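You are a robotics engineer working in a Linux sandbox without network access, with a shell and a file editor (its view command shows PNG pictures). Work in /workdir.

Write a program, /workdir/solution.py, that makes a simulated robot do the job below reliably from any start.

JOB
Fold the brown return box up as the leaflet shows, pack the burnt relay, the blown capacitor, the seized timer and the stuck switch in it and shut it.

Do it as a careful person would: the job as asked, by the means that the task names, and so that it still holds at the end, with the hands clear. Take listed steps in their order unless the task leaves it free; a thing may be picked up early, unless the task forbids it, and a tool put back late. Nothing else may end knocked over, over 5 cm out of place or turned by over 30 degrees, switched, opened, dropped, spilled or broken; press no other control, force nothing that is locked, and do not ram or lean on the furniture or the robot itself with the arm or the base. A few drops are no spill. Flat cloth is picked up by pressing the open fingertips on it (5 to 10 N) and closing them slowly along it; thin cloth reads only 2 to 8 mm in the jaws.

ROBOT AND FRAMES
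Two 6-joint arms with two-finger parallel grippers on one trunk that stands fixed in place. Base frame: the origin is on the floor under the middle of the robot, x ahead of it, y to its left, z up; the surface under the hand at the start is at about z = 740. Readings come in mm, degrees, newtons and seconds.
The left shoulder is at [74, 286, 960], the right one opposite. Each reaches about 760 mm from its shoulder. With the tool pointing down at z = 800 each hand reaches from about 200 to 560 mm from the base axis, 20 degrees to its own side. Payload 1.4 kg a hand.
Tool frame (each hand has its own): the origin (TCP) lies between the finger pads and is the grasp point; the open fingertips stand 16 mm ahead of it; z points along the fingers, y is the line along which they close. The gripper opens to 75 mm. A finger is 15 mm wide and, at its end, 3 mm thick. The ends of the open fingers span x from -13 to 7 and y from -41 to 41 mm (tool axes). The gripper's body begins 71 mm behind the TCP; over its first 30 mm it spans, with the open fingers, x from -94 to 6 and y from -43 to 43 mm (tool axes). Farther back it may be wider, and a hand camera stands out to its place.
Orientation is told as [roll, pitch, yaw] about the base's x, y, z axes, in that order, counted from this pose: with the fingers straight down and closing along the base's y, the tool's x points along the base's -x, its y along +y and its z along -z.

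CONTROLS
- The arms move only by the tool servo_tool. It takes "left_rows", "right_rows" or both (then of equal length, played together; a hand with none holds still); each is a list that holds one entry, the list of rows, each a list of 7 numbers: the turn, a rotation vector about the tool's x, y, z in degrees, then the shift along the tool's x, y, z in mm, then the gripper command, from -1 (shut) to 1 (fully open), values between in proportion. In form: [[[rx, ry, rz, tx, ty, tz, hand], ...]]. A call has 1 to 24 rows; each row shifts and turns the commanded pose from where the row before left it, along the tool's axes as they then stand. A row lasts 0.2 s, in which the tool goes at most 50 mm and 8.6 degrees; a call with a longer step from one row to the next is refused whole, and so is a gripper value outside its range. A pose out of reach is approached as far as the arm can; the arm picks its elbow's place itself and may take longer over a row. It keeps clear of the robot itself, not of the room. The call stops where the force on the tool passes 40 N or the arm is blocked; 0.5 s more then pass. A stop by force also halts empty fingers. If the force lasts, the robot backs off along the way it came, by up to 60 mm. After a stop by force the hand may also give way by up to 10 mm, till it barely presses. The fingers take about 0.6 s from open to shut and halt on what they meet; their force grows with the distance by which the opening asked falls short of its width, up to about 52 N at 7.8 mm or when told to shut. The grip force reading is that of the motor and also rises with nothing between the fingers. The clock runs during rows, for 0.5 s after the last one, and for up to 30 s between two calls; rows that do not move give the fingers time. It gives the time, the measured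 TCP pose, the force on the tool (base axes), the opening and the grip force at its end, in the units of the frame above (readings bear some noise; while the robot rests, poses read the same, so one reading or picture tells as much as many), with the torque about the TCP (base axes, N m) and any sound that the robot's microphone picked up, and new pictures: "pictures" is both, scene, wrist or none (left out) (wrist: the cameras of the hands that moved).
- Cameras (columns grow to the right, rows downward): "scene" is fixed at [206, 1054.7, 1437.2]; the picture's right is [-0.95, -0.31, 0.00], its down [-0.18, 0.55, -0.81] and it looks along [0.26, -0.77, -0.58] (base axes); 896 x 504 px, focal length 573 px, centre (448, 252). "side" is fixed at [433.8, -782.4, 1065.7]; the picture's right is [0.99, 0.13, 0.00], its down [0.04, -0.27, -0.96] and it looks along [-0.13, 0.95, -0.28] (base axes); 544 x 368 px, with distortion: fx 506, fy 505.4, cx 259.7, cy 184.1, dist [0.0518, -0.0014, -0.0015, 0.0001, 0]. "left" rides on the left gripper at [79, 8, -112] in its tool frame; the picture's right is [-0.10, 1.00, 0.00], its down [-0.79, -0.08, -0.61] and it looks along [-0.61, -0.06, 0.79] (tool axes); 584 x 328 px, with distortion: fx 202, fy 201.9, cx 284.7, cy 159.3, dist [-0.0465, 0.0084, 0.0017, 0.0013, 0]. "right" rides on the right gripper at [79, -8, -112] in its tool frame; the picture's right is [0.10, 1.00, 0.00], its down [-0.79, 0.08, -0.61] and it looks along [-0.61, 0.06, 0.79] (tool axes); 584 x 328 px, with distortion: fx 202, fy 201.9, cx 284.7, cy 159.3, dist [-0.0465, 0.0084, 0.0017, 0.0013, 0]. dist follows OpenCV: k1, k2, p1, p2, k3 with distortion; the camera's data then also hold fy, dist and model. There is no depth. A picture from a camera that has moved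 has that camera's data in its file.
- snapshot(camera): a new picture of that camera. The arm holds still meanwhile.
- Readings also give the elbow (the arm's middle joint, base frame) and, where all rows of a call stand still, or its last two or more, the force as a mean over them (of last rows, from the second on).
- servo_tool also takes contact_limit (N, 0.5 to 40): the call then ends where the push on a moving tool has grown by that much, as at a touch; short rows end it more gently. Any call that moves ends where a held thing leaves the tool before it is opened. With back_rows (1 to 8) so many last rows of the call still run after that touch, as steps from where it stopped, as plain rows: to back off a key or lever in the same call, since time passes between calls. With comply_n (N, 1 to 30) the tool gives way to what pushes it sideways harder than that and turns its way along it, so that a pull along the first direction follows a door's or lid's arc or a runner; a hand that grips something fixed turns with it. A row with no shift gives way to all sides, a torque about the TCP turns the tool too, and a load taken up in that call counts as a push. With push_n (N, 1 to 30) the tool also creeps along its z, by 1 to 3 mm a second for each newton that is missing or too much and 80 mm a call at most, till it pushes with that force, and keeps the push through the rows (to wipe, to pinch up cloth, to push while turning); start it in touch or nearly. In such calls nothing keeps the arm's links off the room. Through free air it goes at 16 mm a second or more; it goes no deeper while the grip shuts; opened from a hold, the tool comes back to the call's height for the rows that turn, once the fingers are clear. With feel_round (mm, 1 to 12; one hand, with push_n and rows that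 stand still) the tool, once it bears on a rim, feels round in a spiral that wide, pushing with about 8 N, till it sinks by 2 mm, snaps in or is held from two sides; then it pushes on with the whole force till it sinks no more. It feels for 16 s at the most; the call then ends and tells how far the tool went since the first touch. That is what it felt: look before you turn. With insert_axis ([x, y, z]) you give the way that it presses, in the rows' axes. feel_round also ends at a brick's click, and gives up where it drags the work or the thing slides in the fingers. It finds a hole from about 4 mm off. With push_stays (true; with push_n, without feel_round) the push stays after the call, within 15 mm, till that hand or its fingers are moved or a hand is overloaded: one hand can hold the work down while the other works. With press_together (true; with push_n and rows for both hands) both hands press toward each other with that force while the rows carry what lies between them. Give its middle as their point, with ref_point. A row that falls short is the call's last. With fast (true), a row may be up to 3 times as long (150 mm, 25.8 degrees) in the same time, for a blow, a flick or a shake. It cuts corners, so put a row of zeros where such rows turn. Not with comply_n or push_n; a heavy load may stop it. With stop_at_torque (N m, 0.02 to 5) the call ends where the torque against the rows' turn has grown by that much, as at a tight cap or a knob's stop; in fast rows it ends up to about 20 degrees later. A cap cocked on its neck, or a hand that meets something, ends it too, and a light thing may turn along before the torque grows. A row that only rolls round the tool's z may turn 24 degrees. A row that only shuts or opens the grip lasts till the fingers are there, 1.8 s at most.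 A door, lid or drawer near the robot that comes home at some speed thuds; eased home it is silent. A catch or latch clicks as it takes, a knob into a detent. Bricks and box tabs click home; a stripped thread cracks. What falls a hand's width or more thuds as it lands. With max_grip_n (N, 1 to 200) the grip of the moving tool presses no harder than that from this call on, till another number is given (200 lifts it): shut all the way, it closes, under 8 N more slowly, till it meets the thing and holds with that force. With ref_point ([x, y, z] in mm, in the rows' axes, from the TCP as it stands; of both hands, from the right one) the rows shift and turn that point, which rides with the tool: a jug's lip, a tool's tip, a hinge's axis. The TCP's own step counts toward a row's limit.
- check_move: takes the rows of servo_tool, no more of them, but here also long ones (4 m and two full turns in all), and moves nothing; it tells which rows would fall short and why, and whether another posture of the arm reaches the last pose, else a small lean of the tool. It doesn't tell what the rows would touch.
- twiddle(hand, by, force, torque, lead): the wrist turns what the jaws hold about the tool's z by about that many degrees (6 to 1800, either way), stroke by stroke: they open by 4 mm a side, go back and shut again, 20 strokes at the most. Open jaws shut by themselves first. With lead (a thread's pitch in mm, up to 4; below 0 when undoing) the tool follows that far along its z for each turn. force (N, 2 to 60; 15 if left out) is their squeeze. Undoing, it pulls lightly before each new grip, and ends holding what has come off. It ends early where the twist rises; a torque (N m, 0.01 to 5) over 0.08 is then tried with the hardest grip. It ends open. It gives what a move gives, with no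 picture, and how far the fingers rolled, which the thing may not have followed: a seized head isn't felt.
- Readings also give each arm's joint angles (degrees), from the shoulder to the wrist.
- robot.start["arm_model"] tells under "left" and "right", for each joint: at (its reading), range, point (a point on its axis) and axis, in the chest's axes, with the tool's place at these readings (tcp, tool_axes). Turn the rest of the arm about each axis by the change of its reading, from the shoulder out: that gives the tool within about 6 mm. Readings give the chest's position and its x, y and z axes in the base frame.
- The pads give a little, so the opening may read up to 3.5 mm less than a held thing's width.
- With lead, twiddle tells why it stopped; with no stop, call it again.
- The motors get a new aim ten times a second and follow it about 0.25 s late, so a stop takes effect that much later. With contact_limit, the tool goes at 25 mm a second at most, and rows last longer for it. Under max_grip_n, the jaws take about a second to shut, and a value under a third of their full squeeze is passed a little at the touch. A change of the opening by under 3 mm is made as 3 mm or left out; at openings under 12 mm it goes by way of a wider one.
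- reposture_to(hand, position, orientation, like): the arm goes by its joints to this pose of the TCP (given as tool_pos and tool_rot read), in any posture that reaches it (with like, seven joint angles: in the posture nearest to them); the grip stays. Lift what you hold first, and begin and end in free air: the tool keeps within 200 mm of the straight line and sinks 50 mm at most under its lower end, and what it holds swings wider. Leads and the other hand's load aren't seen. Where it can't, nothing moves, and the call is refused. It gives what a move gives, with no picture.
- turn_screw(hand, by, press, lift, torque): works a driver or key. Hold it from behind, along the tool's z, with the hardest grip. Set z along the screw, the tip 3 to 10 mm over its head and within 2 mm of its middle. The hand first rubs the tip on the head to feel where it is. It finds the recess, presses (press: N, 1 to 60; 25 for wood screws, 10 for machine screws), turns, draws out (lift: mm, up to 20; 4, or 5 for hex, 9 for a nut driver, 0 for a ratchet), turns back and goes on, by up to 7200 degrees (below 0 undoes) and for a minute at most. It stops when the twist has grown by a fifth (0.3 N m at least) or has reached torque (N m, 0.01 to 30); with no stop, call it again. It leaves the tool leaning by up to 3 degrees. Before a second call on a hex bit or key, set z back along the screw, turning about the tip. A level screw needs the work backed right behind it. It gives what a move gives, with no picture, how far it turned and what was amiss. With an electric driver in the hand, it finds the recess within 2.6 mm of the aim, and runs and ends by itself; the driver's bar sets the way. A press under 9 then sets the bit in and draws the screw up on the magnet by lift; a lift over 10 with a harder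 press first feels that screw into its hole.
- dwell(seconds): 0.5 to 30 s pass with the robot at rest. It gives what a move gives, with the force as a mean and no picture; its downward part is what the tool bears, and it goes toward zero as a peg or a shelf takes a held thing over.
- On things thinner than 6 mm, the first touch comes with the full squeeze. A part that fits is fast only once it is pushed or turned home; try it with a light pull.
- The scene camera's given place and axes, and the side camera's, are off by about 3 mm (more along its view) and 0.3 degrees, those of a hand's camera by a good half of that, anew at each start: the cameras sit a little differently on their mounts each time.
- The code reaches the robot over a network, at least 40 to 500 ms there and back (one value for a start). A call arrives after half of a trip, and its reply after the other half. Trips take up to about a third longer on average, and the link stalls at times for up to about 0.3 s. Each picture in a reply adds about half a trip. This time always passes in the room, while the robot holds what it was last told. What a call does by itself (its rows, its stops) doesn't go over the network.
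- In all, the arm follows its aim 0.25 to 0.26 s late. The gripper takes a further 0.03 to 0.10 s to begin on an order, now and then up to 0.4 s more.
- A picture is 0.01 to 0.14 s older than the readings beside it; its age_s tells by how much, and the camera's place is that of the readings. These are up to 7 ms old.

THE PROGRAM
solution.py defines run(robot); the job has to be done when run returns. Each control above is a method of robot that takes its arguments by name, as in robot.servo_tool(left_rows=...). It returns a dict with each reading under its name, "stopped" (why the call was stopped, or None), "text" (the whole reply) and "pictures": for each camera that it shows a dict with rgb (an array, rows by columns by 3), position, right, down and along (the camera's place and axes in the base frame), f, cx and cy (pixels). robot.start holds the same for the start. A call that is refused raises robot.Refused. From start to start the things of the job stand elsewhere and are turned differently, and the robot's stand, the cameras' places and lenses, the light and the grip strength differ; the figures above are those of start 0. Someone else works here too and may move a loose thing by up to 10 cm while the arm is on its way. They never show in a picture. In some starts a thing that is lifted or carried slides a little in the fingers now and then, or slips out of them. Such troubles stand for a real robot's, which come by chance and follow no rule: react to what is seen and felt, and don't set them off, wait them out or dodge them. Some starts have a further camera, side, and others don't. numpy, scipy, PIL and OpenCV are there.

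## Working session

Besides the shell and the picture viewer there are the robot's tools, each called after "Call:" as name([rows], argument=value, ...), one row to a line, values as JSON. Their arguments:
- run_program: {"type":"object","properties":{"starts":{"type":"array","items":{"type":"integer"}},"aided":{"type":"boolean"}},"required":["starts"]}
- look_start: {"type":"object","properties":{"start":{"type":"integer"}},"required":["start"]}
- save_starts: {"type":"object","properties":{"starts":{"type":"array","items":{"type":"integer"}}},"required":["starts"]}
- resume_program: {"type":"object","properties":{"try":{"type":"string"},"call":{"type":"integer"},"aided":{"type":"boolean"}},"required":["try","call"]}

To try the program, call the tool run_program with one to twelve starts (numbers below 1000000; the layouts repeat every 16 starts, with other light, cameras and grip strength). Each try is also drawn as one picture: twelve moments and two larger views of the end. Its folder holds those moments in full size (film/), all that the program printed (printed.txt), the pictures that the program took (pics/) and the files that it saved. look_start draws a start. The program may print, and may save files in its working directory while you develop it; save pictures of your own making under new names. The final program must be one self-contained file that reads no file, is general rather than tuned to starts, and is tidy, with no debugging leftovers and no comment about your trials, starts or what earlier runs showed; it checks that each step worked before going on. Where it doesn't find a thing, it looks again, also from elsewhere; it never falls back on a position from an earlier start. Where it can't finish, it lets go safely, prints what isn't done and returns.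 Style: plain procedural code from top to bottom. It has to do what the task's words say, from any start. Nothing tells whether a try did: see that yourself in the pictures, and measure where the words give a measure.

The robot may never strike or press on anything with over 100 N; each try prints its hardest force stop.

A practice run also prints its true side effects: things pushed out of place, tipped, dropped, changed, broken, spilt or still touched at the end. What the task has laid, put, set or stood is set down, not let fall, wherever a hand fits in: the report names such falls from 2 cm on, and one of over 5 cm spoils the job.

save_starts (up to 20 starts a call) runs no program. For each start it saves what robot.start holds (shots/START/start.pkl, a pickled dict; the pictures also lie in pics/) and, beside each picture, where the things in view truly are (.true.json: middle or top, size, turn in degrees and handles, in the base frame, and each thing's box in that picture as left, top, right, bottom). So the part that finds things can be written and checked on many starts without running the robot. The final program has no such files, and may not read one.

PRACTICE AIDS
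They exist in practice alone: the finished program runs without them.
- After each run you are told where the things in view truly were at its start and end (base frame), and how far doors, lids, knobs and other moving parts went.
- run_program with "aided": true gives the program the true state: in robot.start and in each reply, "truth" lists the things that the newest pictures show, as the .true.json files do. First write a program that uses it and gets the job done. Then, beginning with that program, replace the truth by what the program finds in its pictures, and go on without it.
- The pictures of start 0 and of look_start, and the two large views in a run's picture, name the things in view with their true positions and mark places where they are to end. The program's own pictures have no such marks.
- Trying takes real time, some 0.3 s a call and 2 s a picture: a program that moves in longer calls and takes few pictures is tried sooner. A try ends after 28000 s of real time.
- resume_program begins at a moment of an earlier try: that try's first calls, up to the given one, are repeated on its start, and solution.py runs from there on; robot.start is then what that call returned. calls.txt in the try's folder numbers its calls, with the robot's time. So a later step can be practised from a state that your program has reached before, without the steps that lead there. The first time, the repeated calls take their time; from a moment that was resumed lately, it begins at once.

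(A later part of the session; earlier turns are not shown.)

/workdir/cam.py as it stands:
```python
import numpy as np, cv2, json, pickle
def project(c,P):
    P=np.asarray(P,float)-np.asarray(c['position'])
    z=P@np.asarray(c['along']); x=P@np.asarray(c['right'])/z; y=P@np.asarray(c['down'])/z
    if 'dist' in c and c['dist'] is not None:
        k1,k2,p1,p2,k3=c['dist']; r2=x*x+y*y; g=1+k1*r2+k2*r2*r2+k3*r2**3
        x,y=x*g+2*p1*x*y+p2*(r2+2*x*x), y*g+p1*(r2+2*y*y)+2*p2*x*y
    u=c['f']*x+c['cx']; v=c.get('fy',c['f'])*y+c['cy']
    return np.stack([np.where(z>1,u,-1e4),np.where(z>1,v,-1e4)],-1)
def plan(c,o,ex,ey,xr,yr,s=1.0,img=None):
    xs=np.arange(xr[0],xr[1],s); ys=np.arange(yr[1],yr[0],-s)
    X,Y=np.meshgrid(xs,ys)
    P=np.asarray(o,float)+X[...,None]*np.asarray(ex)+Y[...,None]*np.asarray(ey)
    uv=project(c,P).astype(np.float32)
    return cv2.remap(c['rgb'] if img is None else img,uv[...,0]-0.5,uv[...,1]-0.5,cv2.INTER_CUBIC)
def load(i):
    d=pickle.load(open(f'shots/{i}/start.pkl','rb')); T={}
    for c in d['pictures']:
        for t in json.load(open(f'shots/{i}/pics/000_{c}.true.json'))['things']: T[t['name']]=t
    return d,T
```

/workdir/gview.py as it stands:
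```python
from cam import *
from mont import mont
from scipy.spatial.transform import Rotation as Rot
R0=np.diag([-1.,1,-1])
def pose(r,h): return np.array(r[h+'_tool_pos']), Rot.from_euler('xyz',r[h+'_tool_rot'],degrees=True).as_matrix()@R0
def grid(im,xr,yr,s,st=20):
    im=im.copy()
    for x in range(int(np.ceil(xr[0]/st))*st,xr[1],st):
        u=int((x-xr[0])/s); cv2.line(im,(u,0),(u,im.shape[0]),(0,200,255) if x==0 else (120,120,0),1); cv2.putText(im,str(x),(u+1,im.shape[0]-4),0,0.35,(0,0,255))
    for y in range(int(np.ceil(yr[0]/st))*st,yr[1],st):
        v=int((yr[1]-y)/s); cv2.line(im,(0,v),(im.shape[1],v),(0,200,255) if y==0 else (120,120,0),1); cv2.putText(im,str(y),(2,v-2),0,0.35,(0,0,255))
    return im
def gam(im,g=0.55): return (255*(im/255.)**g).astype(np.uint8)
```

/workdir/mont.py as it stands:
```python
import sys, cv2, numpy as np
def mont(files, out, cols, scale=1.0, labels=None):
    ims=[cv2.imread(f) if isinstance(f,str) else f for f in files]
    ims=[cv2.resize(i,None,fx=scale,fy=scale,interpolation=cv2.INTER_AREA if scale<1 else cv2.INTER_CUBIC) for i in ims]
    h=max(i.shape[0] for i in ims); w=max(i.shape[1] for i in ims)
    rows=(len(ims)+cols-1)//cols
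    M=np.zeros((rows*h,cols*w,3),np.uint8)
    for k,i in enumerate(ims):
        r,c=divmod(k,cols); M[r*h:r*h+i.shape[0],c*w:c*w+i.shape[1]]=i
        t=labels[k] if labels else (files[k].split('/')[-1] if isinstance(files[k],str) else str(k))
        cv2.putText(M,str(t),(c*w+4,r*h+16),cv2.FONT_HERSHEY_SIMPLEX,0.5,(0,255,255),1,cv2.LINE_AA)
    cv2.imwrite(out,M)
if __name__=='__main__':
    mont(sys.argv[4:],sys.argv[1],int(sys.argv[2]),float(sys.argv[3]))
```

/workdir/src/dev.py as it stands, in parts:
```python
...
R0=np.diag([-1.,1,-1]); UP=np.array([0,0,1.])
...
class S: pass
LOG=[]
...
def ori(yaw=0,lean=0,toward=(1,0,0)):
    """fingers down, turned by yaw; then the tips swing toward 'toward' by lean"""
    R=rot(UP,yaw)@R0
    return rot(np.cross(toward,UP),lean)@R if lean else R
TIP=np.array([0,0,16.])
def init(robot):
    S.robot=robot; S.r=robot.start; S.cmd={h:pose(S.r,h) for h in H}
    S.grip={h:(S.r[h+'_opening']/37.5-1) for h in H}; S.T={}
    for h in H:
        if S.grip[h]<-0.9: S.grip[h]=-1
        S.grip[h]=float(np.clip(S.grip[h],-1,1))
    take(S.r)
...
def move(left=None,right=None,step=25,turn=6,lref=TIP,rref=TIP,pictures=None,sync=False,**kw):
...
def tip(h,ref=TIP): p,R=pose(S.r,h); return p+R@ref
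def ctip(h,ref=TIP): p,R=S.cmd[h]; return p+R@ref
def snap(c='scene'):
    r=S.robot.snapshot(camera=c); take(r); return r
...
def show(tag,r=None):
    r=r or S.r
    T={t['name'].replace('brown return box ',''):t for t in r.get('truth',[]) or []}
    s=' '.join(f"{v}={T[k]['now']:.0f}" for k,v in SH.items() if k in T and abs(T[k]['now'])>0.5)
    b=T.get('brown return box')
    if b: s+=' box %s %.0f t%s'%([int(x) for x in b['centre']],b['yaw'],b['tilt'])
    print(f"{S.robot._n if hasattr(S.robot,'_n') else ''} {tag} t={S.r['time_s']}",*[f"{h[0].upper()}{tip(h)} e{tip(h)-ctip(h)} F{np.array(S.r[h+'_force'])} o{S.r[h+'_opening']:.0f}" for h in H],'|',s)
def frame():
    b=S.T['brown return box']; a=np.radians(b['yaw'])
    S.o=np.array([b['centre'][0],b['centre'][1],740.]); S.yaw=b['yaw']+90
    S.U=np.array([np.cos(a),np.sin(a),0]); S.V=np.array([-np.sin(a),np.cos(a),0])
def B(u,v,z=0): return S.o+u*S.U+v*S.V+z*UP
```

Call:
run_program(starts=[4], aided=true)

```text
start 4: the program ran to its end; ended at 67 s after 38 calls; force stops 0; side effects: return box is still touched; picture: runs/004_start4/film.png
truly, at the start (base frame, mm): brown return box middle [395.0, 129.0, 741.0], turned -90.0 degrees; burnt relay middle [224.0, -179.0, 750.0], turned 71.0 degrees; brown return box inside top [397.0, 129.0, 743.0], turned -90.0 degrees; blown capacitor middle [380.0, -103.0, 750.0], turned -75.0 degrees; seized timer middle [334.0, -288.0, 751.0], turned -14.0 degrees; stuck switch middle [219.0, -88.0, 750.0], turned -77.0 degrees; brown return box front wall middle [289.0, 128.0, 741.0], turned to -0.0 degrees (shut 90.0, open 0.0); brown return box wall top middle [261.0, 128.0, 741.0], turned to -0.0 degrees (shut 90.0, open 0.0); brown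 return box right front ear middle [289.0, 12.0, 741.0], turned to -0.0 degrees (shut 90.0, open 0.0); brown return box inner wall middle [233.0, 128.0, 741.0], turned to 0.0 degrees (shut 90.0, open 0.0); brown return box right side middle [396.0, 13.0, 741.0], turned to 0.0 degrees (shut 90.0, open 0.0); brown return box left front ear middle [287.0, 244.0, 741.0], turned to -0.0 degrees (shut 90.0, open 0.0); brown return box left side middle [394.0, 245.0, 741.0], turned to 0.0 degrees (shut 90.0, open 0.0); brown return box back wall middle [501.0, 130.0, 741.0], turned to -0.0 degrees (shut 90.0, open 0.0); brown return box right back ear middle [502.0, 14.0, 741.0], turned to 0.0 degrees (shut 90.0, open 0.0); brown return box left back ear middle [500.0, 246.0, 741.0], turned to 0.0 degrees (shut 90.0, open 0.0)
truly, at the end (base frame, mm): brown return box middle [395.0, 130.0, 741.0], turned -90.0 degrees; burnt relay middle [224.0, -179.0, 750.0], turned 71.0 degrees; brown return box inside top [397.0, 130.0, 743.0], turned -90.0 degrees; blown capacitor middle [380.0, -103.0, 750.0], turned -75.0 degrees; seized timer middle [334.0, -288.0, 751.0], turned -14.0 degrees; stuck switch middle [219.0, -88.0, 750.0], turned -77.0 degrees; brown return box right side middle [396.0, 14.0, 742.0], turned to 1.1 degrees (shut 90.0, open 0.0); brown return box left side middle [394.0, 246.0, 742.0], turned to 0.0 degrees (shut 90.0, open 0.0); brown return box right front ear middle [289.0, 13.0, 742.0], turned to 0.0 degrees (shut 90.0, open 0.0); brown return box right back ear middle [502.0, 15.0, 742.0], turned to 0.0 degrees (shut 90.0, open 0.0); brown return box left back ear middle [500.0, 247.0, 742.0], turned to 0.0 degrees (shut 90.0, open 0.0); brown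 return box back wall middle [502.0, 131.0, 741.0], turned to 0.0 degrees (shut 90.0, open 0.0); brown return box left front ear middle [287.0, 245.0, 742.0], turned to 0.0 degrees (shut 90.0, open 0.0); brown return box front wall middle [289.0, 129.0, 742.0], turned to 0.0 degrees (shut 90.0, open 0.0); brown return box wall top middle [261.0, 129.0, 742.0], turned to -0.0 degrees (shut 90.0, open 0.0); brown return box inner wall middle [234.0, 129.0, 742.0], turned to -0.0 degrees (shut 90.0, open 0.0)
truly, parts that move: brown return box front wall turns from 90 (shut) to 0 (open) degrees: -0 at the start, -0 to -0 on the way, 0 at the end; brown return box wall top turns from 90 (shut) to 0 (open) degrees: -0 at the start, -0 to -0 on the way, -0 at the end; brown return box right front ear turns from 90 (shut) to 0 (open) degrees: -0 at the start, -0 to -0 on the way, 0 at the end; brown return box inner wall turns from 90 (shut) to 0 (open) degrees: 0 at the start, 0 to 0 on the way, -0 at the end; brown return box right side turns from 90 (shut) to 0 (open) degrees: 0 at the start, 0 to 3.1 on the way, 1.1 at the end; brown return box left front ear turns from 90 (shut) to 0 (open) degrees: -0 at the start, -0 to -0 on the way, 0 at the end; brown return box left side turns from 90 (shut) to 0 (open) degrees: 0 at the start, 0 to 0 on the way, 0 at the end; brown return box back wall turns from 90 (shut) to 0 (open) degrees: -0 at the start, -0 to -0 on the way, 0 at the end
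[33.9, 50.5, 0.0, 83.6, 34.1, 72.0, 37.1]
28 z20 t=48.0 L[396.2 188.3 741.2] e[ 1.2 -0.7 25.2] F[-1.2  0.4 13.6] o0 R[392.1  33.  767.7] e[-2.9 -9.  -8.1] F[-0.6 -0.7 -1.3] o75 |  box [395, 130, 741] -90 t0
       [391.7  -1.4 752.9] [-3.3 -9.4 -7.1] [23.3, 0.7, -0.3] [34.6, 49.9, 0.0, 83.2, 33.6, 70.7, 37.3]
29 z26 t=49.6 L[396.2 188.3 741.2] e[ 1.2 -0.7 25.2] F[-2.2  0.5 13.1] o0 R[393.8  36.9 774.1] e[-1.2 -5.1 -7.8] F[-0.5 -0.5  0.1] o75 |  box [395, 130, 741] -90 t0
       [393.6   2.7 758.8] [-1.4 -5.3 -7.2] [24.1, 0.1, -0.3] [34.8, 49.3, 0.0, 83.0, 33.5, 70.4, 37.5]
32 down t=54.3 L[396.2 188.2 741.2] e[ 1.2 -0.8 25.2] F[-1.6  1.2 12.7] o0 R[394.9  12.4 746.1] e[-0.1 -2.   4.8] F[1.9 0.3 3. ] o75 |  box [395, 130, 741] -90 t0
       [394.9 -25.  742.7] [-0.1 -2.   4.7] [5.2, 0.2, -0.1] [37.9, 58.3, 0.0, 68.2, 50.4, 85.7, 38.1]
33 edge t=57.4 L[396.2 188.3 741.2] e[ 1.2 -0.7 25.2] F[-1.3  0.3 13.9] o0 R[394.3  23.7 745. ] e[ -0.7 -21.7   1.7] F[-3.  -6.4  0.8] o75 | RS=1 box [395, 130, 741] -90 t0
       [394.2 -13.8 743.6] [ -0.8 -21.8   3.6] [2.1, 1.3, -0.2] [39.6, 63.4, 0.0, 58.4, 57.8, 87.5, 39.9]
34 z5 t=59.0 L[396.2 188.3 741.2] e[ 1.2 -0.7 25.2] F[-2.   0.3 13.6] o0 R[394.5  23.7 745.4] e[ -0.5 -21.6  -2.9] F[-0.4 -3.4  0.8] o75 | RS=1 box [395, 130, 741] -90 t0
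       [394.3 -13.8 744. ] [ -0.7 -21.8  -1. ] [2.2, 1.2, -0.2] [39.6, 63.3, 0.0, 58.4, 57.8, 87.5, 39.9]
35 z10 t=60.6 L[396.2 188.3 741.2] e[ 1.2 -0.7 25.2] F[-2.5  0.7 13.4] o0 R[394.7  23.7 745.6] e[ -0.3 -21.7  -7.7] F[-0.5 -3.8 -1.3] o75 | RS=1 box [395, 130, 741] -90 t0
       [394.5 -13.8 744.2] [ -0.5 -21.8  -5.8] [2.1, 1.2, -0.2] [39.6, 63.3, 0.0, 58.3, 57.9, 87.6, 39.9]
36 z15 t=62.2 L[396.2 188.3 741.2] e[ 1.2 -0.7 25.2] F[-2.3  0.8 13.8] o0 R[394.8  24.1 748. ] e[ -0.2 -21.3 -10.3] F[ 2.7 -2.2 -2.5] o75 | RS=3 box [395, 130, 741] -90 t0
       [394.5 -13.4 746.6] [ -0.5 -21.4  -8.4] [2.1, 1.2, -0.3] [39.6, 63.3, 0.0, 58.0, 58.4, 87.6, 39.9]
37 z20 t=63.9 L[396.2 188.3 741.2] e[ 1.2 -0.7 25.2] F[-1.3  0.  14. ] o0 R[391.8  37.3 755.6] e[-3.2 -8.1 -7.6] F[ 0.1 -0.4  0.5] o75 | RS=1 box [395, 130, 741] -90 t0
       [391.9  -0.1 753.3] [-3.1 -8.1 -6.7] [3.6, 0.8, 0.2] [40.7, 62.8, 0.0, 56.9, 58.5, 86.7, 40.6]
38 z26 t=65.5 L[396.3 188.3 741.2] e[ 1.3 -0.7 25.2] F[-0.8  0.4 13.9] o0 R[394.5  39.8 761.7] e[-0.5 -5.6 -7.5] F[-0.4  0.5  0.3] o75 | RS=1 box [395, 130, 741] -90 t0
       [394.5   2.4 759. ] [-0.5 -5.6 -7. ] [4.2, 0.2, 0.0] [40.7, 62.2, 0.0, 56.7, 58.5, 86.7, 40.8]
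```

```bash
cd /workdir; grep -A1 'edge\|z5\|z10\|z15\|down' runs/004_start4/printed.txt | grep -v '^--' | sed 's/L\[.*o0 R/R/' | cut -c1-120 | head -30
```

```text
5 down t=8.3 R[397.3  11.7 750.4] e[ 2.3 -2.   4.6] F[-1.9 -1.4  3.3] o75 |  box [395, 129, 741] -90 t0
       [397.4 -25.  742.7] [ 2.4 -2.   4.7] [11.9, -0.4, 0.1] [35.8, 54.1, 0.0, 76.2, 42.5, 80.6, 36.3]
6 edge t=10.7 R[396.5  22.4 749. ] e[  1.5 -14.2   1.2] F[-0.4 -3.1  1.5] o75 |  box [395, 129, 741] -90 t0
       [396.3 -14.5 742.8] [  1.3 -14.5   2.8] [9.5, 0.2, -0.2] [37.5, 57.1, 0.0, 70.3, 46.9, 82.4, 38.1]
7 z5 t=12.3 R[396.7  22.9 749.8] e[  1.7 -13.7  -3. ] F[ 0.1 -3.2  0.4] o75 |  box [395, 129, 741] -90 t0
       [396.5 -14.  743.6] [  1.5 -14.   -1.4] [9.5, 0.1, -0.2] [37.5, 57.0, 0.0, 70.2, 47.0, 82.4, 38.1]
8 z10 t=14.0 R[396.7  25.7 752.8] e[  1.7 -11.   -5. ] F[ 1.9 -0.8  0.5] o75 |  box [395, 129, 741] -90 t0
       [396.6 -11.3 746.3] [  1.6 -11.3  -3.7] [10.0, 0.3, -0.1] [37.6, 57.0, 0.0, 69.6, 47.5, 82.0, 38.2]
9 z15 t=15.6 R[394.4  32.7 755.8] e[-0.6 -4.  -7. ] F[-0.9  0.  -0.8] o75 |  box [395, 129, 741] -90 t0
       [394.5  -4.1 748.7] [-0.5 -4.1 -6.3] [10.9, 0.2, 0.2] [38.2, 56.8, 0.0, 69.4, 47.2, 81.3, 38.5]
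14 down t=22.8 R[396.2  13.7 750.4] e[1.2 0.  4.6] F[-0.3 -0.9  4.9] o75 |  box [395, 129, 741] -90 t0
       [396.3 -23.  742.7] [1.3 0.  4.7] [11.9, -0.5, 0.0] [36.1, 54.0, 0.0, 76.3, 42.2, 80.6, 36.6]
15 edge t=26.0 R[395.2  23.6 748.2] e[  0.2 -23.1   0.4] F[-1.3 -5.1  2.7] o75 |  box [395, 129, 741] -90 t0
       [394.7 -13.5 742.8] [ -0.3 -23.5   2.8] [8.2, 0.6, -0.6] [38.0, 58.2, 0.0, 68.3, 48.9, 83.2, 38.8]
16 z5 t=27.6 R[395.3  23.5 749. ] e[  0.3 -23.2  -3.8] F[ 0.2 -4.2  0.5] o75 |  box [395, 129, 741] -90 t0
       [394.8 -13.6 743.6] [ -0.2 -23.6  -1.4] [8.2, 0.6, -0.6] [38.0, 58.1, 0.0, 68.2, 49.0, 83.2, 38.8]
17 z10 t=29.2 R[395.4  23.4 749.1] e[  0.4 -23.3  -8.7] F[ 0.1 -4.2 -0.3] o75 |  box [395, 129, 741] -90 t0
       [394.9 -13.7 743.7] [ -0.1 -23.7  -6.3] [8.2, 0.6, -0.6] [37.9, 58.1, 0.0, 68.2, 49.1, 83.2, 38.8]
18 z15 t=30.9 R[395.4  23.6 750.2] e[  0.4 -23.1 -12.6] F[ 0.6 -3.6 -0.6] o75 | RS=2 box [395, 129, 741] -90 t0
       [395.  -13.6 744.9] [ -0.  -23.6 -10.1] [8.1, 0.6, -0.5] [38.0, 58.1, 0.0, 67.9, 49.4, 83.3, 38.8]
23 down t=38.4 R[396.   10.2 759.6] e[ 1.  -0.8  5.7] F[-1.6 -2.5  5.4] o75 | RS=1 box [395, 129, 741] -90 t0
       [396.  -23.8 743.8] [ 1.  -0.8  5.8] [24.9, -0.4, -0.2] [31.7, 48.1, 0.0, 89.2, 28.6, 69.3, 34.3]
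24 edge t=41.5 R[395.4  22.2 758.1] e[  0.4 -19.8   2.2] F[-2.9 -7.   5.4] o75 | RS=1 box [395, 130, 741] -90 t0
       [394.4 -12.6 744.1] [ -0.6 -20.6   4.1] [21.9, 0.8, -1.3] [33.6, 50.6, 0.0, 83.9, 33.1, 71.7, 37.1]
25 z5 t=43.1 R[395.6  22.1 758.4] e[  0.6 -19.8  -2.4] F[-2.  -4.2  1.3] o75 | RS=1 box [395, 130, 741] -90 t0
       [394.6 -12.7 744.5] [ -0.4 -20.7  -0.5] [21.8, 0.6, -1.3] [33.7, 50.5, 0.0, 83.9, 33.2, 72.0, 37.1]
26 z10 t=44.7 R[395.6  21.9 758.4] e[  0.6 -20.1  -7.4] F[-0.1 -3.5  0.5] o75 | RS=1 box [395, 130, 741] -90 t0
       [394.6 -12.9 744.6] [ -0.4 -20.9  -5.4] [21.7, 0.7, -1.3] [33.7, 50.5, 0.0, 83.8, 33.3, 72.0, 37.1]
27 z15 t=46.3 R[393.3  22.1 759.6] e[ -1.7 -19.8 -11.2] F[ 0.4 -2.8  0. ] o75 | RS=1 box [395, 130, 741] -90 t0
       [392.4 -12.8 745.9] [ -2.6 -20.8  -9.1] [21.4, 1.1, -1.1] [33.9, 50.5, 0.0, 83.6, 34.1, 72.0, 37.1]
```

```bash
cd /workdir; cat > kin.py <<'E'
import numpy as np, pickle
from scipy.spatial.transform import Rotation as Rot
J_=[0,1,3,4,5,6]
class Arm:
    def __init__(s,m,chest=np.array([0,0,960.])):
        s.q0=np.array(m['at'])[J_]; s.pt=np.array(m['point'])[J_]+chest; s.ax=np.array(m['axis'])[J_]
        s.ax/=np.linalg.norm(s.ax,axis=1)[:,None]
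        s.tcp=np.array(m['tcp'])+chest; s.R=Rot.from_matrix(np.array(m['tool_axes']).T).as_matrix(); s.lim=np.array(m['range'])[J_]
    def fk(s,q):
        R=np.eye(3); t=np.zeros(3); P=[];A=[]; s.F=[]
        Q=Rot.from_rotvec(s.ax*np.radians(q-s.q0)[:,None]).as_matrix()
        for k in range(6):
            P.append(R@s.pt[k]+t); A.append(R@s.ax[k])
            t=t+R@(s.pt[k]-Q[k]@s.pt[k]); R=R@Q[k]; s.F.append((R,t))
        return R@s.tcp+t,R@s.R,np.array(P),np.array(A)
    def jac(s,q,ref=np.zeros(3)):
        p,R,P,A=s.fk(q); return np.vstack([np.cross(A,p+R@ref-P).T,A.T])
    def ik(s,p,R,q=None):
        q=np.array(s.q0 if q is None else q,float)
        for _ in range(60):
            a,Q,P,A=s.fk(q); e=np.r_[p-a,200*Rot.from_matrix(R@Q.T).as_rotvec()]
            if np.linalg.norm(e)<0.05: break
            J=np.vstack([np.cross(A,a-P).T,200*A.T]); d=np.degrees(np.linalg.solve(J.T@J+100*np.eye(6),J.T@e))
            q=np.clip(q+d*min(1,20/np.abs(d).max()),s.lim[:,0],s.lim[:,1])
        return q,np.linalg.norm(e)
def arms(i=4):
    d=pickle.load(open(f'/workdir/shots/{i}/start.pkl','rb')); return {h:Arm(d['arm_model'][h]) for h in ('left','right')}
E
python3 -c "
from kin import *
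from gview import pose
np.set_printoptions(precision=2,suppress=True,linewidth=200)
A=arms(); log=pickle.load(open('runs/004_start4/log.pkl','rb'))
for t,c,r in log:
  for h in ('right',):
    q=np.array(r[h+'_joint angles'])[J_]; p,R=pose(r,h); a=A[h]
    qm,e=a.ik(p,R,q); qc,e=a.ik(*c[h],q)
    J=a.jac(qm); J[:3]/=1000; tau=J.T@np.r_[r[h+'_force'],r[h+'_ft_torque']]
    if t in('edge','z10','down','z26'): print(t,qm-qc,tau,np.abs(qm-q).max().round(2))
h='left';q=np.array(r[h+'_joint angles'])[J_]; p,R=pose(r,h); a=A[h]
qm,e=a.ik(p,R,q); qc,e=a.ik(*c[h],q);J=a.jac(qm); J[:3]/=1000; tau=J.T@np.r_[r[h+'_force'],r[h+'_ft_torque']];print(qm-qc,tau)
"
```

```text
down [-0.24 -0.61 -0.08  0.48  0.27 -0.38] [ 0.12 -0.89  0.18  0.66 -0.   -0.05] 0.12
edge [-0.76 -0.33 -0.04  2.19  1.77 -0.78] [-0.93 -0.17  0.48  0.6   0.3  -0.11] 0.05
z10 [-0.64  0.64 -0.33  1.26  1.32 -0.72] [-0.76 -0.31 -0.35 -0.13  0.44 -0.15] 0.1
z26 [-0.07  0.81  0.05 -0.18  0.62 -0.26] [ 0.17  0.16  0.01 -0.08 -0.03  0.02] 0.08
down [ 0.06 -0.66  0.01  0.3   0.38  0.01] [-0.21 -1.9  -0.74  0.28  0.03 -0.01] 0.1
edge [-1.21 -0.76  0.9   2.84  2.5  -0.91] [-1.28 -0.29  0.89  1.12  0.49 -0.21] 0.08
z10 [-1.24  0.16  1.32  1.51  2.5  -0.94] [-1.48  0.63  0.91  0.6   0.56 -0.15] 0.09
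z26 [-0.23  0.4   0.75 -0.7   0.67 -0.12] [-0.05 -0.03 -0.77 -0.77  0.08  0.1 ] 0.12
down [-0.04 -0.95  0.18  0.45  0.32  0.09] [-0.34 -1.69 -0.16  0.61 -0.03 -0.03] 0.05
edge [-1.3  -1.22  0.71  3.12  2.02 -0.54] [-1.43 -1.06  1.1   1.46  0.27 -0.2 ] 0.12
z10 [-1.25 -0.1   0.99  1.76  2.24 -0.55] [-1.15  0.19  0.63  0.48  0.42 -0.13] 0.08
z26 [-0.18  0.33  1.03 -0.74  0.69 -0.06] [-0.02  0.06  0.2   0.14  0.03 -0.01] 0.1
down [-0.3  -0.76  0.36  0.45 -0.29 -0.18] [-0.48 -1.57 -1.13 -0.27  0.12  0.02] 0.08
edge [-1.36 -0.66  0.98  2.61  1.33 -1.24] [-1.14  0.9   1.84  1.53  0.38 -0.31] 0.18
z10 [-1.36  0.17  1.54  1.15  1.39 -1.24] [-1.12  1.15  1.18  0.65  0.46 -0.16] 0.1
z26 [-0.28  0.3   1.16 -0.77  0.46 -0.3 ] [ 0.3  -0.2  -0.13 -0.06 -0.11  0.02] 0.02
[ 0.11 -3.43 -0.81  4.11  0.18  0.11] [-0.08 -4.51 -1.85  0.77  0.14  0.03]
```

```bash
cd /workdir; python3 -c "
from kin import *
np.set_printoptions(precision=1,suppress=True,linewidth=200)
for i in (0,4,9):
  A=arms(i)
  for h in A:
    p,R,P,X=A[h].fk(np.array([0,0,90,90,90,0.])); print(h,p,R.round(2).tolist()); print(P.round(1).tolist(),X.round(2).tolist())
"
cat >> src/dev.py <<'E'
STIFF=np.array([80,80,80,10,10,10.])
LIM=np.array([[-148,173],[-88,118],[2,175],[-88,88],[2,178],[-118,118.]])
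Q0=np.array([0,0,90,90,90,0.])
def fk(h,q):
    s=1 if h=='right' else -1
    pt=np.array([[60,-300*s,919],[80,-300*s,960],[80,-300*s,960+264],[325,-300*s,960+264+60],[365,-300*s,1284-74],[325,-300*s,1284-109.3]],float)
    ax=np.array([[0,0,s],[0,1,0],[0,1,0],[0,1,0],[-s,0,0],[0,0,-s]],float)
    Q=Rot.from_rotvec(ax*np.radians(q-Q0)[:,None]).as_matrix(); R=np.eye(3); t=np.zeros(3); P=[]; A=[]
    for k in range(6):
        P.append(R@pt[k]+t); A.append(R@ax[k]); t=t+R@(pt[k]-Q[k]@pt[k]); R=R@Q[k]
    return R@np.array([325-44.2,-300*s,1284-240.3])+t,R@R0,np.array(P),np.array(A)
def joints(h): return np.array(S.r[h+'_joint angles'])[[0,1,3,4,5,6]]
def ik(h,p,R,q=None):
    q=np.array(joints(h) if q is None else q,float)
    for _ in range(60):
        a,Q,P,A=fk(h,q); e=np.r_[p-a,200*Rot.from_matrix(R@Q.T).as_rotvec()]
        if np.linalg.norm(e)<0.02: break
        J=np.vstack([np.cross(A,a-P).T,200*A.T]); d=np.degrees(np.linalg.solve(J.T@J+50*np.eye(6),J.T@e))
        q=np.clip(q+d*min(1,20/np.abs(d).max()),LIM[:,0],LIM[:,1])
    return q,np.linalg.norm(e)
def push(h,at,R,F,ref=TIP,g=None):
    """waypoint whose command makes the point ref, resting at 'at', press with F"""
    q,_=ik(h,at-R@ref,R); p,Q,P,A=fk(h,q)
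    p,Q,_,_=fk(h,q+np.degrees(np.cross(A,at-P)@np.asarray(F,float)/1000/STIFF))
    return (p+Q@ref,Q,g)
E
python3 -c "
exec(open('src/dev.py').read())
import kin
A=kin.arms(4)
for h in A:
  for q in ([30,50,80,30,70,30],[-20,20,120,-30,120,-60]):
    q=np.array(q,float); a=fk(h,q); b=A[h].fk(q); print(a[0]-b[0],np.abs(a[1]-b[1]).max())
"
```

```text
left [ 281.1  300.  1043.7] [[-1.0, -0.0, 0.0], [-0.0, 1.0, -0.0], [-0.0, -0.0, -1.0]]
[[60.0, 300.0, 919.1], [80.0, 300.0, 960.0], [80.0, 300.0, 1224.0], [325.1, 300.0, 1284.0], [364.5, 300.0, 1210.0], [325.1, 300.0, 1174.7]] [[0.0, 0.0, -1.0], [-0.0, 1.0, 0.0], [-0.0, 1.0, 0.0], [-0.0, 1.0, 0.0], [1.0, 0.0, 0.0], [-0.0, 0.0, 1.0]]
right [ 281.  -300.  1043.7] [[-1.0, -0.0, -0.0], [-0.0, 1.0, -0.0], [0.0, -0.0, -1.0]]
[[60.0, -300.0, 919.1], [80.0, -299.9, 960.0], [80.0, -299.9, 1224.0], [325.0, -300.0, 1284.0], [364.5, -300.0, 1210.0], [325.0, -300.0, 1174.7]] [[0.0, 0.0, 1.0], [0.0, 1.0, 0.0], [0.0, 1.0, -0.0], [0.0, 1.0, -0.0], [-1.0, 0.0, 0.0], [-0.0, -0.0, -1.0]]
left [ 281.   300.  1043.7] [[-1.0, -0.0, 0.0], [-0.0, 1.0, 0.0], [-0.0, 0.0, -1.0]]
[[60.0, 300.0, 919.1], [80.0, 300.0, 960.0], [80.0, 300.0, 1223.9], [325.0, 299.9, 1284.0], [364.5, 300.0, 1210.0], [325.1, 300.0, 1174.7]] [[0.0, 0.0, -1.0], [0.0, 1.0, 0.0], [0.0, 1.0, 0.0], [0.0, 1.0, 0.0], [1.0, -0.0, 0.0], [-0.0, -0.0, 1.0]]
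right [ 281.  -300.  1043.7] [[-1.0, 0.0, -0.0], [0.0, 1.0, -0.0], [0.0, -0.0, -1.0]]
[[60.0, -300.0, 919.1], [80.0, -300.0, 960.0], [80.0, -299.9, 1224.0], [325.0, -299.9, 1284.0], [364.5, -300.0, 1210.0], [325.0, -299.9, 1174.7]] [[0.0, 0.0, 1.0], [-0.0, 1.0, 0.0], [-0.0, 1.0, -0.0], [-0.0, 1.0, 0.0], [-1.0, -0.0, 0.0], [-0.0, -0.0, -1.0]]
left [ 281.   300.  1043.8] [[-1.0, -0.0, 0.0], [-0.0, 1.0, -0.0], [-0.0, -0.0, -1.0]]
[[60.0, 300.0, 919.1], [80.0, 300.0, 960.0], [79.9, 300.0, 1224.0], [325.0, 300.0, 1284.0], [364.5, 300.0, 1210.0], [325.0, 300.1, 1174.7]] [[0.0, 0.0, -1.0], [-0.0, 1.0, 0.0], [-0.0, 1.0, 0.0], [-0.0, 1.0, 0.0], [1.0, 0.0, 0.0], [-0.0, 0.0, 1.0]]
right [ 281.1 -300.  1043.7] [[-1.0, 0.0, 0.0], [0.0, 1.0, 0.0], [-0.0, 0.0, -1.0]]
[[60.0, -300.0, 919.1], [80.0, -299.9, 960.0], [80.0, -299.9, 1224.0], [325.0, -300.0, 1284.0], [364.5, -300.0, 1210.0], [325.0, -300.0, 1174.7]] [[0.0, 0.0, 1.0], [-0.0, 1.0, 0.0], [-0.0, 1.0, 0.0], [-0.0, 1.0, 0.0], [-1.0, -0.0, -0.0], [0.0, 0.0, -1.0]]
[-0.2 -0.  -0. ] 7.378359602131304e-05
[-0.1  0.1 -0.1] 0.00015057243766918027
[-0.2  0.  -0. ] 7.25346249712544e-05
[-0.2 -0.1 -0.2] 5.78857004337463e-05
```

```bash
cd /workdir; cat > src/e1.py <<'E'
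def run(robot):
    init(robot); frame()
    Rl=ori(S.yaw-30)
    ref=np.array([0,-37.5,16])
    move(left=[(B(-70,0,60),Rl,-1)],right=[(B(155,0,80),ori(S.yaw,12,-S.U),1)],rref=ref)
    move(left=[(B(-70,0,3),),push('left',B(-70,0,3),Rl,-20*UP)],step=10)
    def sh(t): show(t); print('      ',tip('right',ref),tip('right',ref)-ctip('right',ref),S.r['right_tool_rot']); LOG.append((t,dict(S.cmd),{k:v for k,v in S.r.items() if k!='pictures'}))
    def arc(a,r): return B(91.5+r*np.cos(np.radians(a)),0,2+r*np.sin(np.radians(a)))
    for lean,F in ((4,8),(4,12),(-4,12),(10,12)):
        R=ori(S.yaw,lean,-S.U)
        move(right=[(B(155,0,20),R,1)],rref=ref)
        move(right=[(B(150,0,0),)],step=8,rref=ref); sh('down')
        move(right=[push('right',B(143,0,2.7),R,-2*S.U-2*UP,ref),push('right',B(143,0,2.7),R,-F*S.U-2*UP,ref)],step=5,rref=ref,pictures='wrist'); sh('edge')
        for z in (3,8,13,18):
            move(right=[push('right',B(143,0,z),R,-F*S.U+2.5*UP,ref)],step=5,rref=ref,pictures='wrist'); sh('z%d'%z)
            if S.T['right side']['now']>12: break
        if S.T['right side']['now']>12: break
        move(right=[(B(155,0,30),)],rref=ref)
    else:
        pickle.dump(LOG,open('log.pkl','wb')); return
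    snap('side')
    for tgt in (90,110,130,150):
        move(right=[(arc(a,33),) for a in range(70,tgt+1,10)],step=5,pictures='wrist',rref=ref); sh('fold%d'%tgt)
        move(right=[(B(145,0,15),)],step=8,pictures='wrist',rref=ref); sh('free')
        r=robot.dwell(seconds=10); r=snap('right'); show('later',r)
    move(left=[(B(-50,0,150),)],right=[(B(170,0,20),),(B(200,0,150),)],pictures='scene',rref=ref); show('end')
    pickle.dump(LOG,open('log.pkl','wb'))
E
cat src/dev.py src/e1.py > solution.py
```

```text
(no output)
```

Call:
run_program(starts=[4], aided=true)

```text
start 4: the program ran to its end; ended at 61 s after 34 calls; force stops 0; side effects: return box is still touched; picture: runs/005_start4/film.png
truly, at the start (base frame, mm): brown return box middle [395.0, 129.0, 741.0], turned -90.0 degrees; burnt relay middle [224.0, -179.0, 750.0], turned 71.0 degrees; brown return box inside top [397.0, 129.0, 743.0], turned -90.0 degrees; blown capacitor middle [380.0, -103.0, 750.0], turned -75.0 degrees; seized timer middle [334.0, -288.0, 751.0], turned -14.0 degrees; stuck switch middle [219.0, -88.0, 750.0], turned -77.0 degrees; brown return box front wall middle [289.0, 128.0, 741.0], turned to -0.0 degrees (shut 90.0, open 0.0); brown return box wall top middle [261.0, 128.0, 741.0], turned to -0.0 degrees (shut 90.0, open 0.0); brown return box right front ear middle [289.0, 12.0, 741.0], turned to -0.0 degrees (shut 90.0, open 0.0); brown return box inner wall middle [233.0, 128.0, 741.0], turned to 0.0 degrees (shut 90.0, open 0.0); brown return box right side middle [396.0, 13.0, 741.0], turned to 0.0 degrees (shut 90.0, open 0.0); brown return box left front ear middle [287.0, 244.0, 741.0], turned to -0.0 degrees (shut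 90.0, open 0.0); brown return box left side middle [394.0, 245.0, 741.0], turned to 0.0 degrees (shut 90.0, open 0.0); brown return box back wall middle [501.0, 130.0, 741.0], turned to -0.0 degrees (shut 90.0, open 0.0); brown return box right back ear middle [502.0, 14.0, 741.0], turned to 0.0 degrees (shut 90.0, open 0.0); brown return box left back ear middle [500.0, 246.0, 741.0], turned to 0.0 degrees (shut 90.0, open 0.0)
truly, at the end (base frame, mm): brown return box middle [396.0, 133.0, 741.0], turned -89.0 degrees; burnt relay middle [224.0, -179.0, 750.0], turned 71.0 degrees; brown return box inside top [397.0, 133.0, 743.0], turned -89.0 degrees; blown capacitor middle [380.0, -103.0, 750.0], turned -75.0 degrees; seized timer middle [334.0, -288.0, 751.0], turned -14.0 degrees; stuck switch middle [219.0, -88.0, 750.0], turned -77.0 degrees; brown return box right side middle [398.0, 17.0, 741.0], turned to -0.0 degrees (shut 90.0, open 0.0); brown return box left side middle [394.0, 249.0, 742.0], turned to 0.7 degrees (shut 90.0, open 0.0); brown return box right front ear middle [290.0, 15.0, 742.0], turned to 0.0 degrees (shut 90.0, open 0.0); brown return box left back ear middle [499.0, 251.0, 742.0], turned to 0.0 degrees (shut 90.0, open 0.0); brown return box right back ear middle [503.0, 19.0, 742.0], turned to 0.0 degrees (shut 90.0, open 0.0); brown return box left front ear middle [286.0, 247.0, 742.0], turned to 0.0 degrees (shut 90.0, open 0.0); brown return box back wall middle [502.0, 135.0, 741.0], turned to 0.0 degrees (shut 90.0, open 0.0); brown return box front wall middle [289.0, 131.0, 742.0], turned to 0.0 degrees (shut 90.0, open 0.0); brown return box wall top middle [261.0, 131.0, 742.0], turned to -0.0 degrees (shut 90.0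, open 0.0); brown return box inner wall middle [234.0, 130.0, 742.0], turned to -0.0 degrees (shut 90.0, open 0.0)
truly, parts that move: brown return box front wall turns from 90 (shut) to 0 (open) degrees: -0 at the start, -0 to -0 on the way, 0 at the end; brown return box wall top turns from 90 (shut) to 0 (open) degrees: -0 at the start, -0 to -0 on the way, -0 at the end; brown return box right front ear turns from 90 (shut) to 0 (open) degrees: -0 at the start, -0 to -0 on the way, 0 at the end; brown return box inner wall turns from 90 (shut) to 0 (open) degrees: 0 at the start, 0 to 0 on the way, -0 at the end; brown return box right side turns from 90 (shut) to 0 (open) degrees: 0 at the start, 0 to 9.7 on the way, -0 at the end; brown return box left front ear turns from 90 (shut) to 0 (open) degrees: -0 at the start, -0 to -0 on the way, 0 at the end; brown return box left side turns from 90 (shut) to 0 (open) degrees: 0 at the start, 0 to 0.7 on the way, 0.7 at the end; brown return box back wall turns from 90 (shut) to 0 (open) degrees: -0 at the start, -0 to 0.2 on the way, 0 at the end
 0.0 degrees)']
24 z8 t=41.8 L[394.5 200.6 740.4] e[13.5  0.5 33.7] F[ 0.3  0.6 18.8] o0 R[393.1   1.6 749.2] e[ -10.9 -106.7  -24.8] F[-0.5 -8.4 12.5] o74 | LS=1 box [396, 133, 741] -89 t0
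       [393.4 -35.7 753.7] [ -11.2 -107.3  -12. ] [-6.9, 2.2, 0.2]
   ! 43.0 ['right hand out of reach, approached as far as the arm can: row 1 (row 1: the arm would meet the other arm; short by 5.0 mm and 0.0 degrees)']
25 z13 t=43.0 L[394.5 200.6 740.4] e[13.5  0.5 33.7] F[-0.4  0.1 18.8] o0 R[393.2   1.6 749.2] e[ -10.5 -106.3  -29.5] F[-0.9 -9.  13. ] o74 | LS=1 box [396, 133, 741] -89 t0
       [393.5 -35.7 753.7] [ -10.8 -107.   -16.7] [-6.9, 2.2, 0.2]
   ! 44.3 ['right hand out of reach, approached as far as the arm can: row 1 (row 1: the arm would meet the other arm; short by 5.0 mm and 0.0 degrees)']
26 z18 t=44.3 L[394.4 200.6 740.4] e[13.4  0.5 33.7] F[-0.2 -0.1 19.2] o0 R[393.2   1.6 749.2] e[ -10.1 -105.9  -34.2] F[-1.  -9.9 13. ] o74 | LS=1 box [396, 133, 741] -89 t0
       [393.5 -35.6 753.8] [ -10.4 -106.6  -21.4] [-7.0, 2.2, 0.2]
29 down t=48.6 L[394.4 200.4 740.5] e[13.4  0.3 33.8] F[ 1.1  0.4 17.5] o0 R[400.2 -21.1 742.1] e[  5.2 -37.   -4.4] F[-2.5  2.1 15.3] o74 | LS=1 box [396, 133, 741] -89 t0
       [399.8 -58.5 740.2] [  4.8 -37.5   0.2] [3.0, -0.1, -0.7]
30 edge t=53.2 L[394.4 200.6 740.4] e[13.4  0.5 33.7] F[ 0.4  0.8 17.6] o0 R[395.9 -13.7 742.8] e[  -7.5 -114.   -33.5] F[ -1.8 -10.1  18.4] o75 | LS=1 box [396, 133, 741] -89 t0
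       [395.7 -51.2 740.6] [  -9.8 -117.7  -19.6] [3.4, 1.7, -0.2]
31 z3 t=55.1 L[394.4 200.6 740.4] e[13.4  0.5 33.7] F[ 0.3 -0.2 19.3] o0 R[396.1 -13.2 743.4] e[  -9.5 -117.7  -48.5] F[ -0.8 -10.7  13.5] o75 | LS=1 box [396, 133, 741] -89 t0
       [395.9 -50.7 741.2] [ -12.  -121.7  -33.8] [3.4, 1.9, -0.2]
32 z8 t=56.3 L[394.6 200.6 740.3] e[13.6  0.5 33.6] F[-0.7 -0.8 19. ] o0 R[396.1 -13.  743.6] e[  -9.2 -117.2  -53. ] F[-1.2 -9.7 10.2] o75 | LS=1 box [396, 133, 741] -89 t0
       [395.9 -50.5 741.4] [ -11.6 -121.2  -38.4] [3.4, 1.9, -0.2]
33 z13 t=57.5 L[394.6 200.5 740.3] e[13.6  0.4 33.6] F[-0.2  1.1 19.4] o0 R[395.8 -10.9 744.1] e[  -9.1 -114.8  -57.3] F[-0.6 -8.4 10.8] o75 | LS=1 box [396, 133, 741] -89 t0
       [395.8 -48.3 741.8] [ -11.4 -118.8  -42.8] [3.6, 1.8, 0.1]
34 z18 t=58.7 L[394.6 200.5 740.4] e[13.6  0.4 33.7] F[ 0.1 -0.3 18.6] o0 R[395.4  -7.4 744.1] e[  -9.2 -111.   -62. ] F[-0.9 -7.5  7.9] o75 | LS=1 box [396, 133, 741] -89 t0
       [395.6 -44.8 741.7] [ -11.2 -115.   -47.6] [3.7, 1.4, 0.4]
```

```bash
cd /workdir; head -36 runs/005_start4/printed.txt | sed 's/L\[.*o0 R/R/' | cut -c1-170
```

```text
5 down t=8.5 R[394.9  13.6 744.9] e[-0.1 -2.8  2.3] F[-0.9 -0.2  2.2] o75 |  box [395, 129, 741] -90 t0
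       [395.  -23.8 742.3] [ 0.  -2.8  2.3] [4.0, 0.0, 0.2]
6 edge t=12.1 R[394.6  25.2 745.8] e[ -7.5 -52.9 -10.3] F[-0.5 -9.1  1.9] o75 |  box [395, 129, 741] -89 t0
       [394.4 -12.2 743. ] [ -8.5 -54.   -3.6] [4.4, 0.4, -0.3]
7 z3 t=13.9 R[395.6  25.8 748.7] e[ -8.2 -54.8 -21.9] F[ 5.1 -3.5 -1.8] o75 | RS=2 box [395, 130, 741] -89 t0
       [395.3 -11.6 745.6] [ -9.3 -56.  -14.9] [4.6, 0.1, -0.4]
8 z8 t=15.1 R[395.6  26.2 750.8] e[ -7.9 -54.1 -24.6] F[ 0.9 -7.  -1.9] o75 | RS=5 box [395, 130, 741] -89 t0
       [395.3 -11.2 747.7] [ -9.  -55.4 -17.7] [4.7, 0.0, -0.4]
9 z13 t=16.3 R[396.4  26.8 754.2] e[ -6.9 -53.4 -26.1] F[-0.5 -7.8 -1.2] o75 | RS=9 box [395, 130, 742] -89 t0
       [396.1 -10.6 751. ] [ -8.1 -54.6 -19.3] [4.9, -0.2, -0.5]
10 z18 t=17.6 R[396.5  27.2 757.9] e[ -6.6 -52.7 -27.2] F[ 4.3 -3.4 -4.5] o75 | RS=10 LS=1 box [396, 130, 742] -89 t1
       [396.2 -10.2 754.6] [ -7.7 -53.9 -20.5] [5.0, -0.3, -0.5]
13 down t=21.9 R[395.5  15.6 745.3] e[ 0.5 -0.8  2.7] F[-1.2 -1.5  1.8] o75 | LS=1 box [396, 130, 741] -89 t0
       [395.7 -21.8 742.5] [ 0.7 -0.8  2.5] [4.4, 0.0, 0.3]
   ! 26.5 ['right hand out of reach, approached as far as the arm can: row 19 (row 19: the arm would meet the other arm; short by 5.0 mm and 1.0 degrees)']
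14 edge t=26.5 R[394.8  28.9 746.5] e[ -9.4 -76.5 -21.6] F[ 0.2 -9.   1. ] o75 | LS=1 box [396, 132, 741] -89 t0
       [394.7  -8.5 743.2] [-11.  -78.7 -11.9] [5.0, 0.3, -0.2]
   ! 27.8 ['right hand out of reach, approached as far as the arm can: row 1 (row 1: the arm would meet the other arm; short by 5.0 mm and 0.0 degrees)']
15 z3 t=27.8 R[394.8  29.  746.5] e[-10.8 -78.7 -36.4] F[ 0.6 -8.6  1.3] o75 | LS=1 box [396, 132, 741] -89 t0
       [394.7  -8.4 743.2] [-12.5 -81.  -26.2] [5.0, 0.2, -0.2]
   ! 29.0 ['right hand out of reach, approached as far as the arm can: row 1 (row 1: the arm would meet the other arm; short by 5.0 mm and 0.0 degrees)']
16 z8 t=29.0 R[394.9  29.1 746.5] e[-10.4 -78.3 -41.1] F[ 0.  -8.8  1.5] o75 | LS=1 box [396, 132, 741] -89 t0
       [394.8  -8.3 743.2] [-12.  -80.6 -30.9] [5.0, 0.2, -0.2]
   ! 30.2 ['right hand out of reach, approached as far as the arm can: row 1 (row 1: the arm would meet the other arm; short by 5.0 mm and 0.0 degrees)']
17 z13 t=30.2 R[394.9  29.2 746.5] e[-10.  -77.9 -45.8] F[ 0.4 -8.9  1.7] o75 | LS=1 box [396, 133, 741] -89 t0
       [394.8  -8.2 743.2] [-11.7 -80.2 -35.7] [5.0, 0.2, -0.2]
   ! 31.4 ['right hand out of reach, approached as far as the arm can: row 1 (row 1: the arm would meet the other arm; short by 5.0 mm and 0.0 degrees)']
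18 z18 t=31.4 R[394.9  29.3 746.5] e[ -9.7 -77.4 -50.5] F[-0.2 -8.7  2.1] o75 | LS=1 box [396, 133, 741] -89 t0
       [394.8  -8.  743.1] [-11.4 -79.8 -40.5] [5.1, 0.2, -0.2]
21 down t=36.5 R[394.2  -2.9 748.6] e[ -0.8 -19.3  11.2] F[-2.6 -5.2 13.3] o74 | LS=1 box [396, 133, 741] -89 t0
       [394.3 -40.1 753. ] [ -0.7 -19.1  13. ] [-6.7, 1.2, 0.1]
   ! 39.4 ['right hand out of reach, approached as far as the arm can: row 10 (row 10: the arm would meet the other arm; short by 5.0 mm and 1.0 degrees)']
22 edge t=39.4 R[393.1   1.5 749.2] e[ -11.  -107.8   -6. ] F[-0.7 -9.5 14.2] o74 | LS=1 box [396, 133, 741] -89 t0
       [393.4 -35.8 753.7] [ -11.2 -108.5    6.9] [-6.9, 2.3, 0.2]
   ! 40.6 ['right hand out of reach, approached as far as the arm can: row 1 (row 1: the arm would meet the other arm; short by 3.0 mm and 0.0 degrees)']
23 z3 t=40.6 R[393.1   1.5 749.3] e[ -11.2 -107.1  -20. ] F[-2.  -9.7 14.4] o74 | LS=1 box [396, 133, 741] -89 t0
```

```bash
cd /workdir; cat > src/e1.py <<'E'
def run(robot):
    init(robot); frame()
    Rl=ori(S.yaw,30,S.U)
    ref=np.array([0,-10,16]); g=20/37.5-1
    move(left=[(B(0,0,60),Rl,-1)],right=[(B(155,0,80),ori(S.yaw,8,-S.U),g)],rref=ref)
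    move(left=[(B(0,0,3),),push('left',B(0,0,3),Rl,-16*UP+3*S.U)],step=10)
    def sh(t): show(t); print('      ',tip('right',ref),tip('right',ref)-ctip('right',ref),S.r['right_tool_rot'])
    def arc(a,r): return B(91.5+r*np.cos(np.radians(a)),0,2+r*np.sin(np.radians(a)))
    R=ori(S.yaw,6,-S.U); F=7
    move(right=[(B(155,0,20),R)],rref=ref)
    move(right=[(B(150,0,0),)],step=8,rref=ref); sh('down')
    move(right=[push('right',B(143,0,2.7),R,-2*S.U-2*UP,ref),push('right',B(143,0,2.7),R,-F*S.U-2*UP,ref)],step=5,rref=ref,pictures='wrist'); sh('edge')
    for z in (10,20,28):
        move(right=[push('right',B(143,0,z),R,-F*S.U+2.5*UP,ref,1 if 0 else None)],step=5,rref=ref,pictures='wrist'); sh('z%d'%z)
    snap('side')
    move(right=[(B(150,0,15),R)],step=8,pictures='wrist',rref=ref); sh('free')
    move(right=[(B(180,0,15),R),(B(180,0,5),ori(S.yaw,30,-S.U),-1)],step=8,pictures='wrist',rref=ref); sh('free')
    for tgt in (60,90,110,130,150):
        move(right=[(arc(a,38),) for a in range(10,tgt+1,10)],step=6,pictures='wrist'); show('fold%d'%tgt)
        move(right=[(arc(a,42),) for a in range(tgt,10,-20)]+[(B(145,0,8),)],step=10,pictures='wrist'); show('free')
    r=robot.dwell(seconds=30); r=snap('right'); show('later',r)
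    r=robot.dwell(seconds=30); r=snap('right'); show('later',r)
    move(left=[(B(-50,0,150),)],right=[(B(170,0,20),),(B(200,0,150),)],pictures='scene',rref=ref); show('end')
E
cat src/dev.py src/e1.py > solution.py
```

```text
(no output)
```

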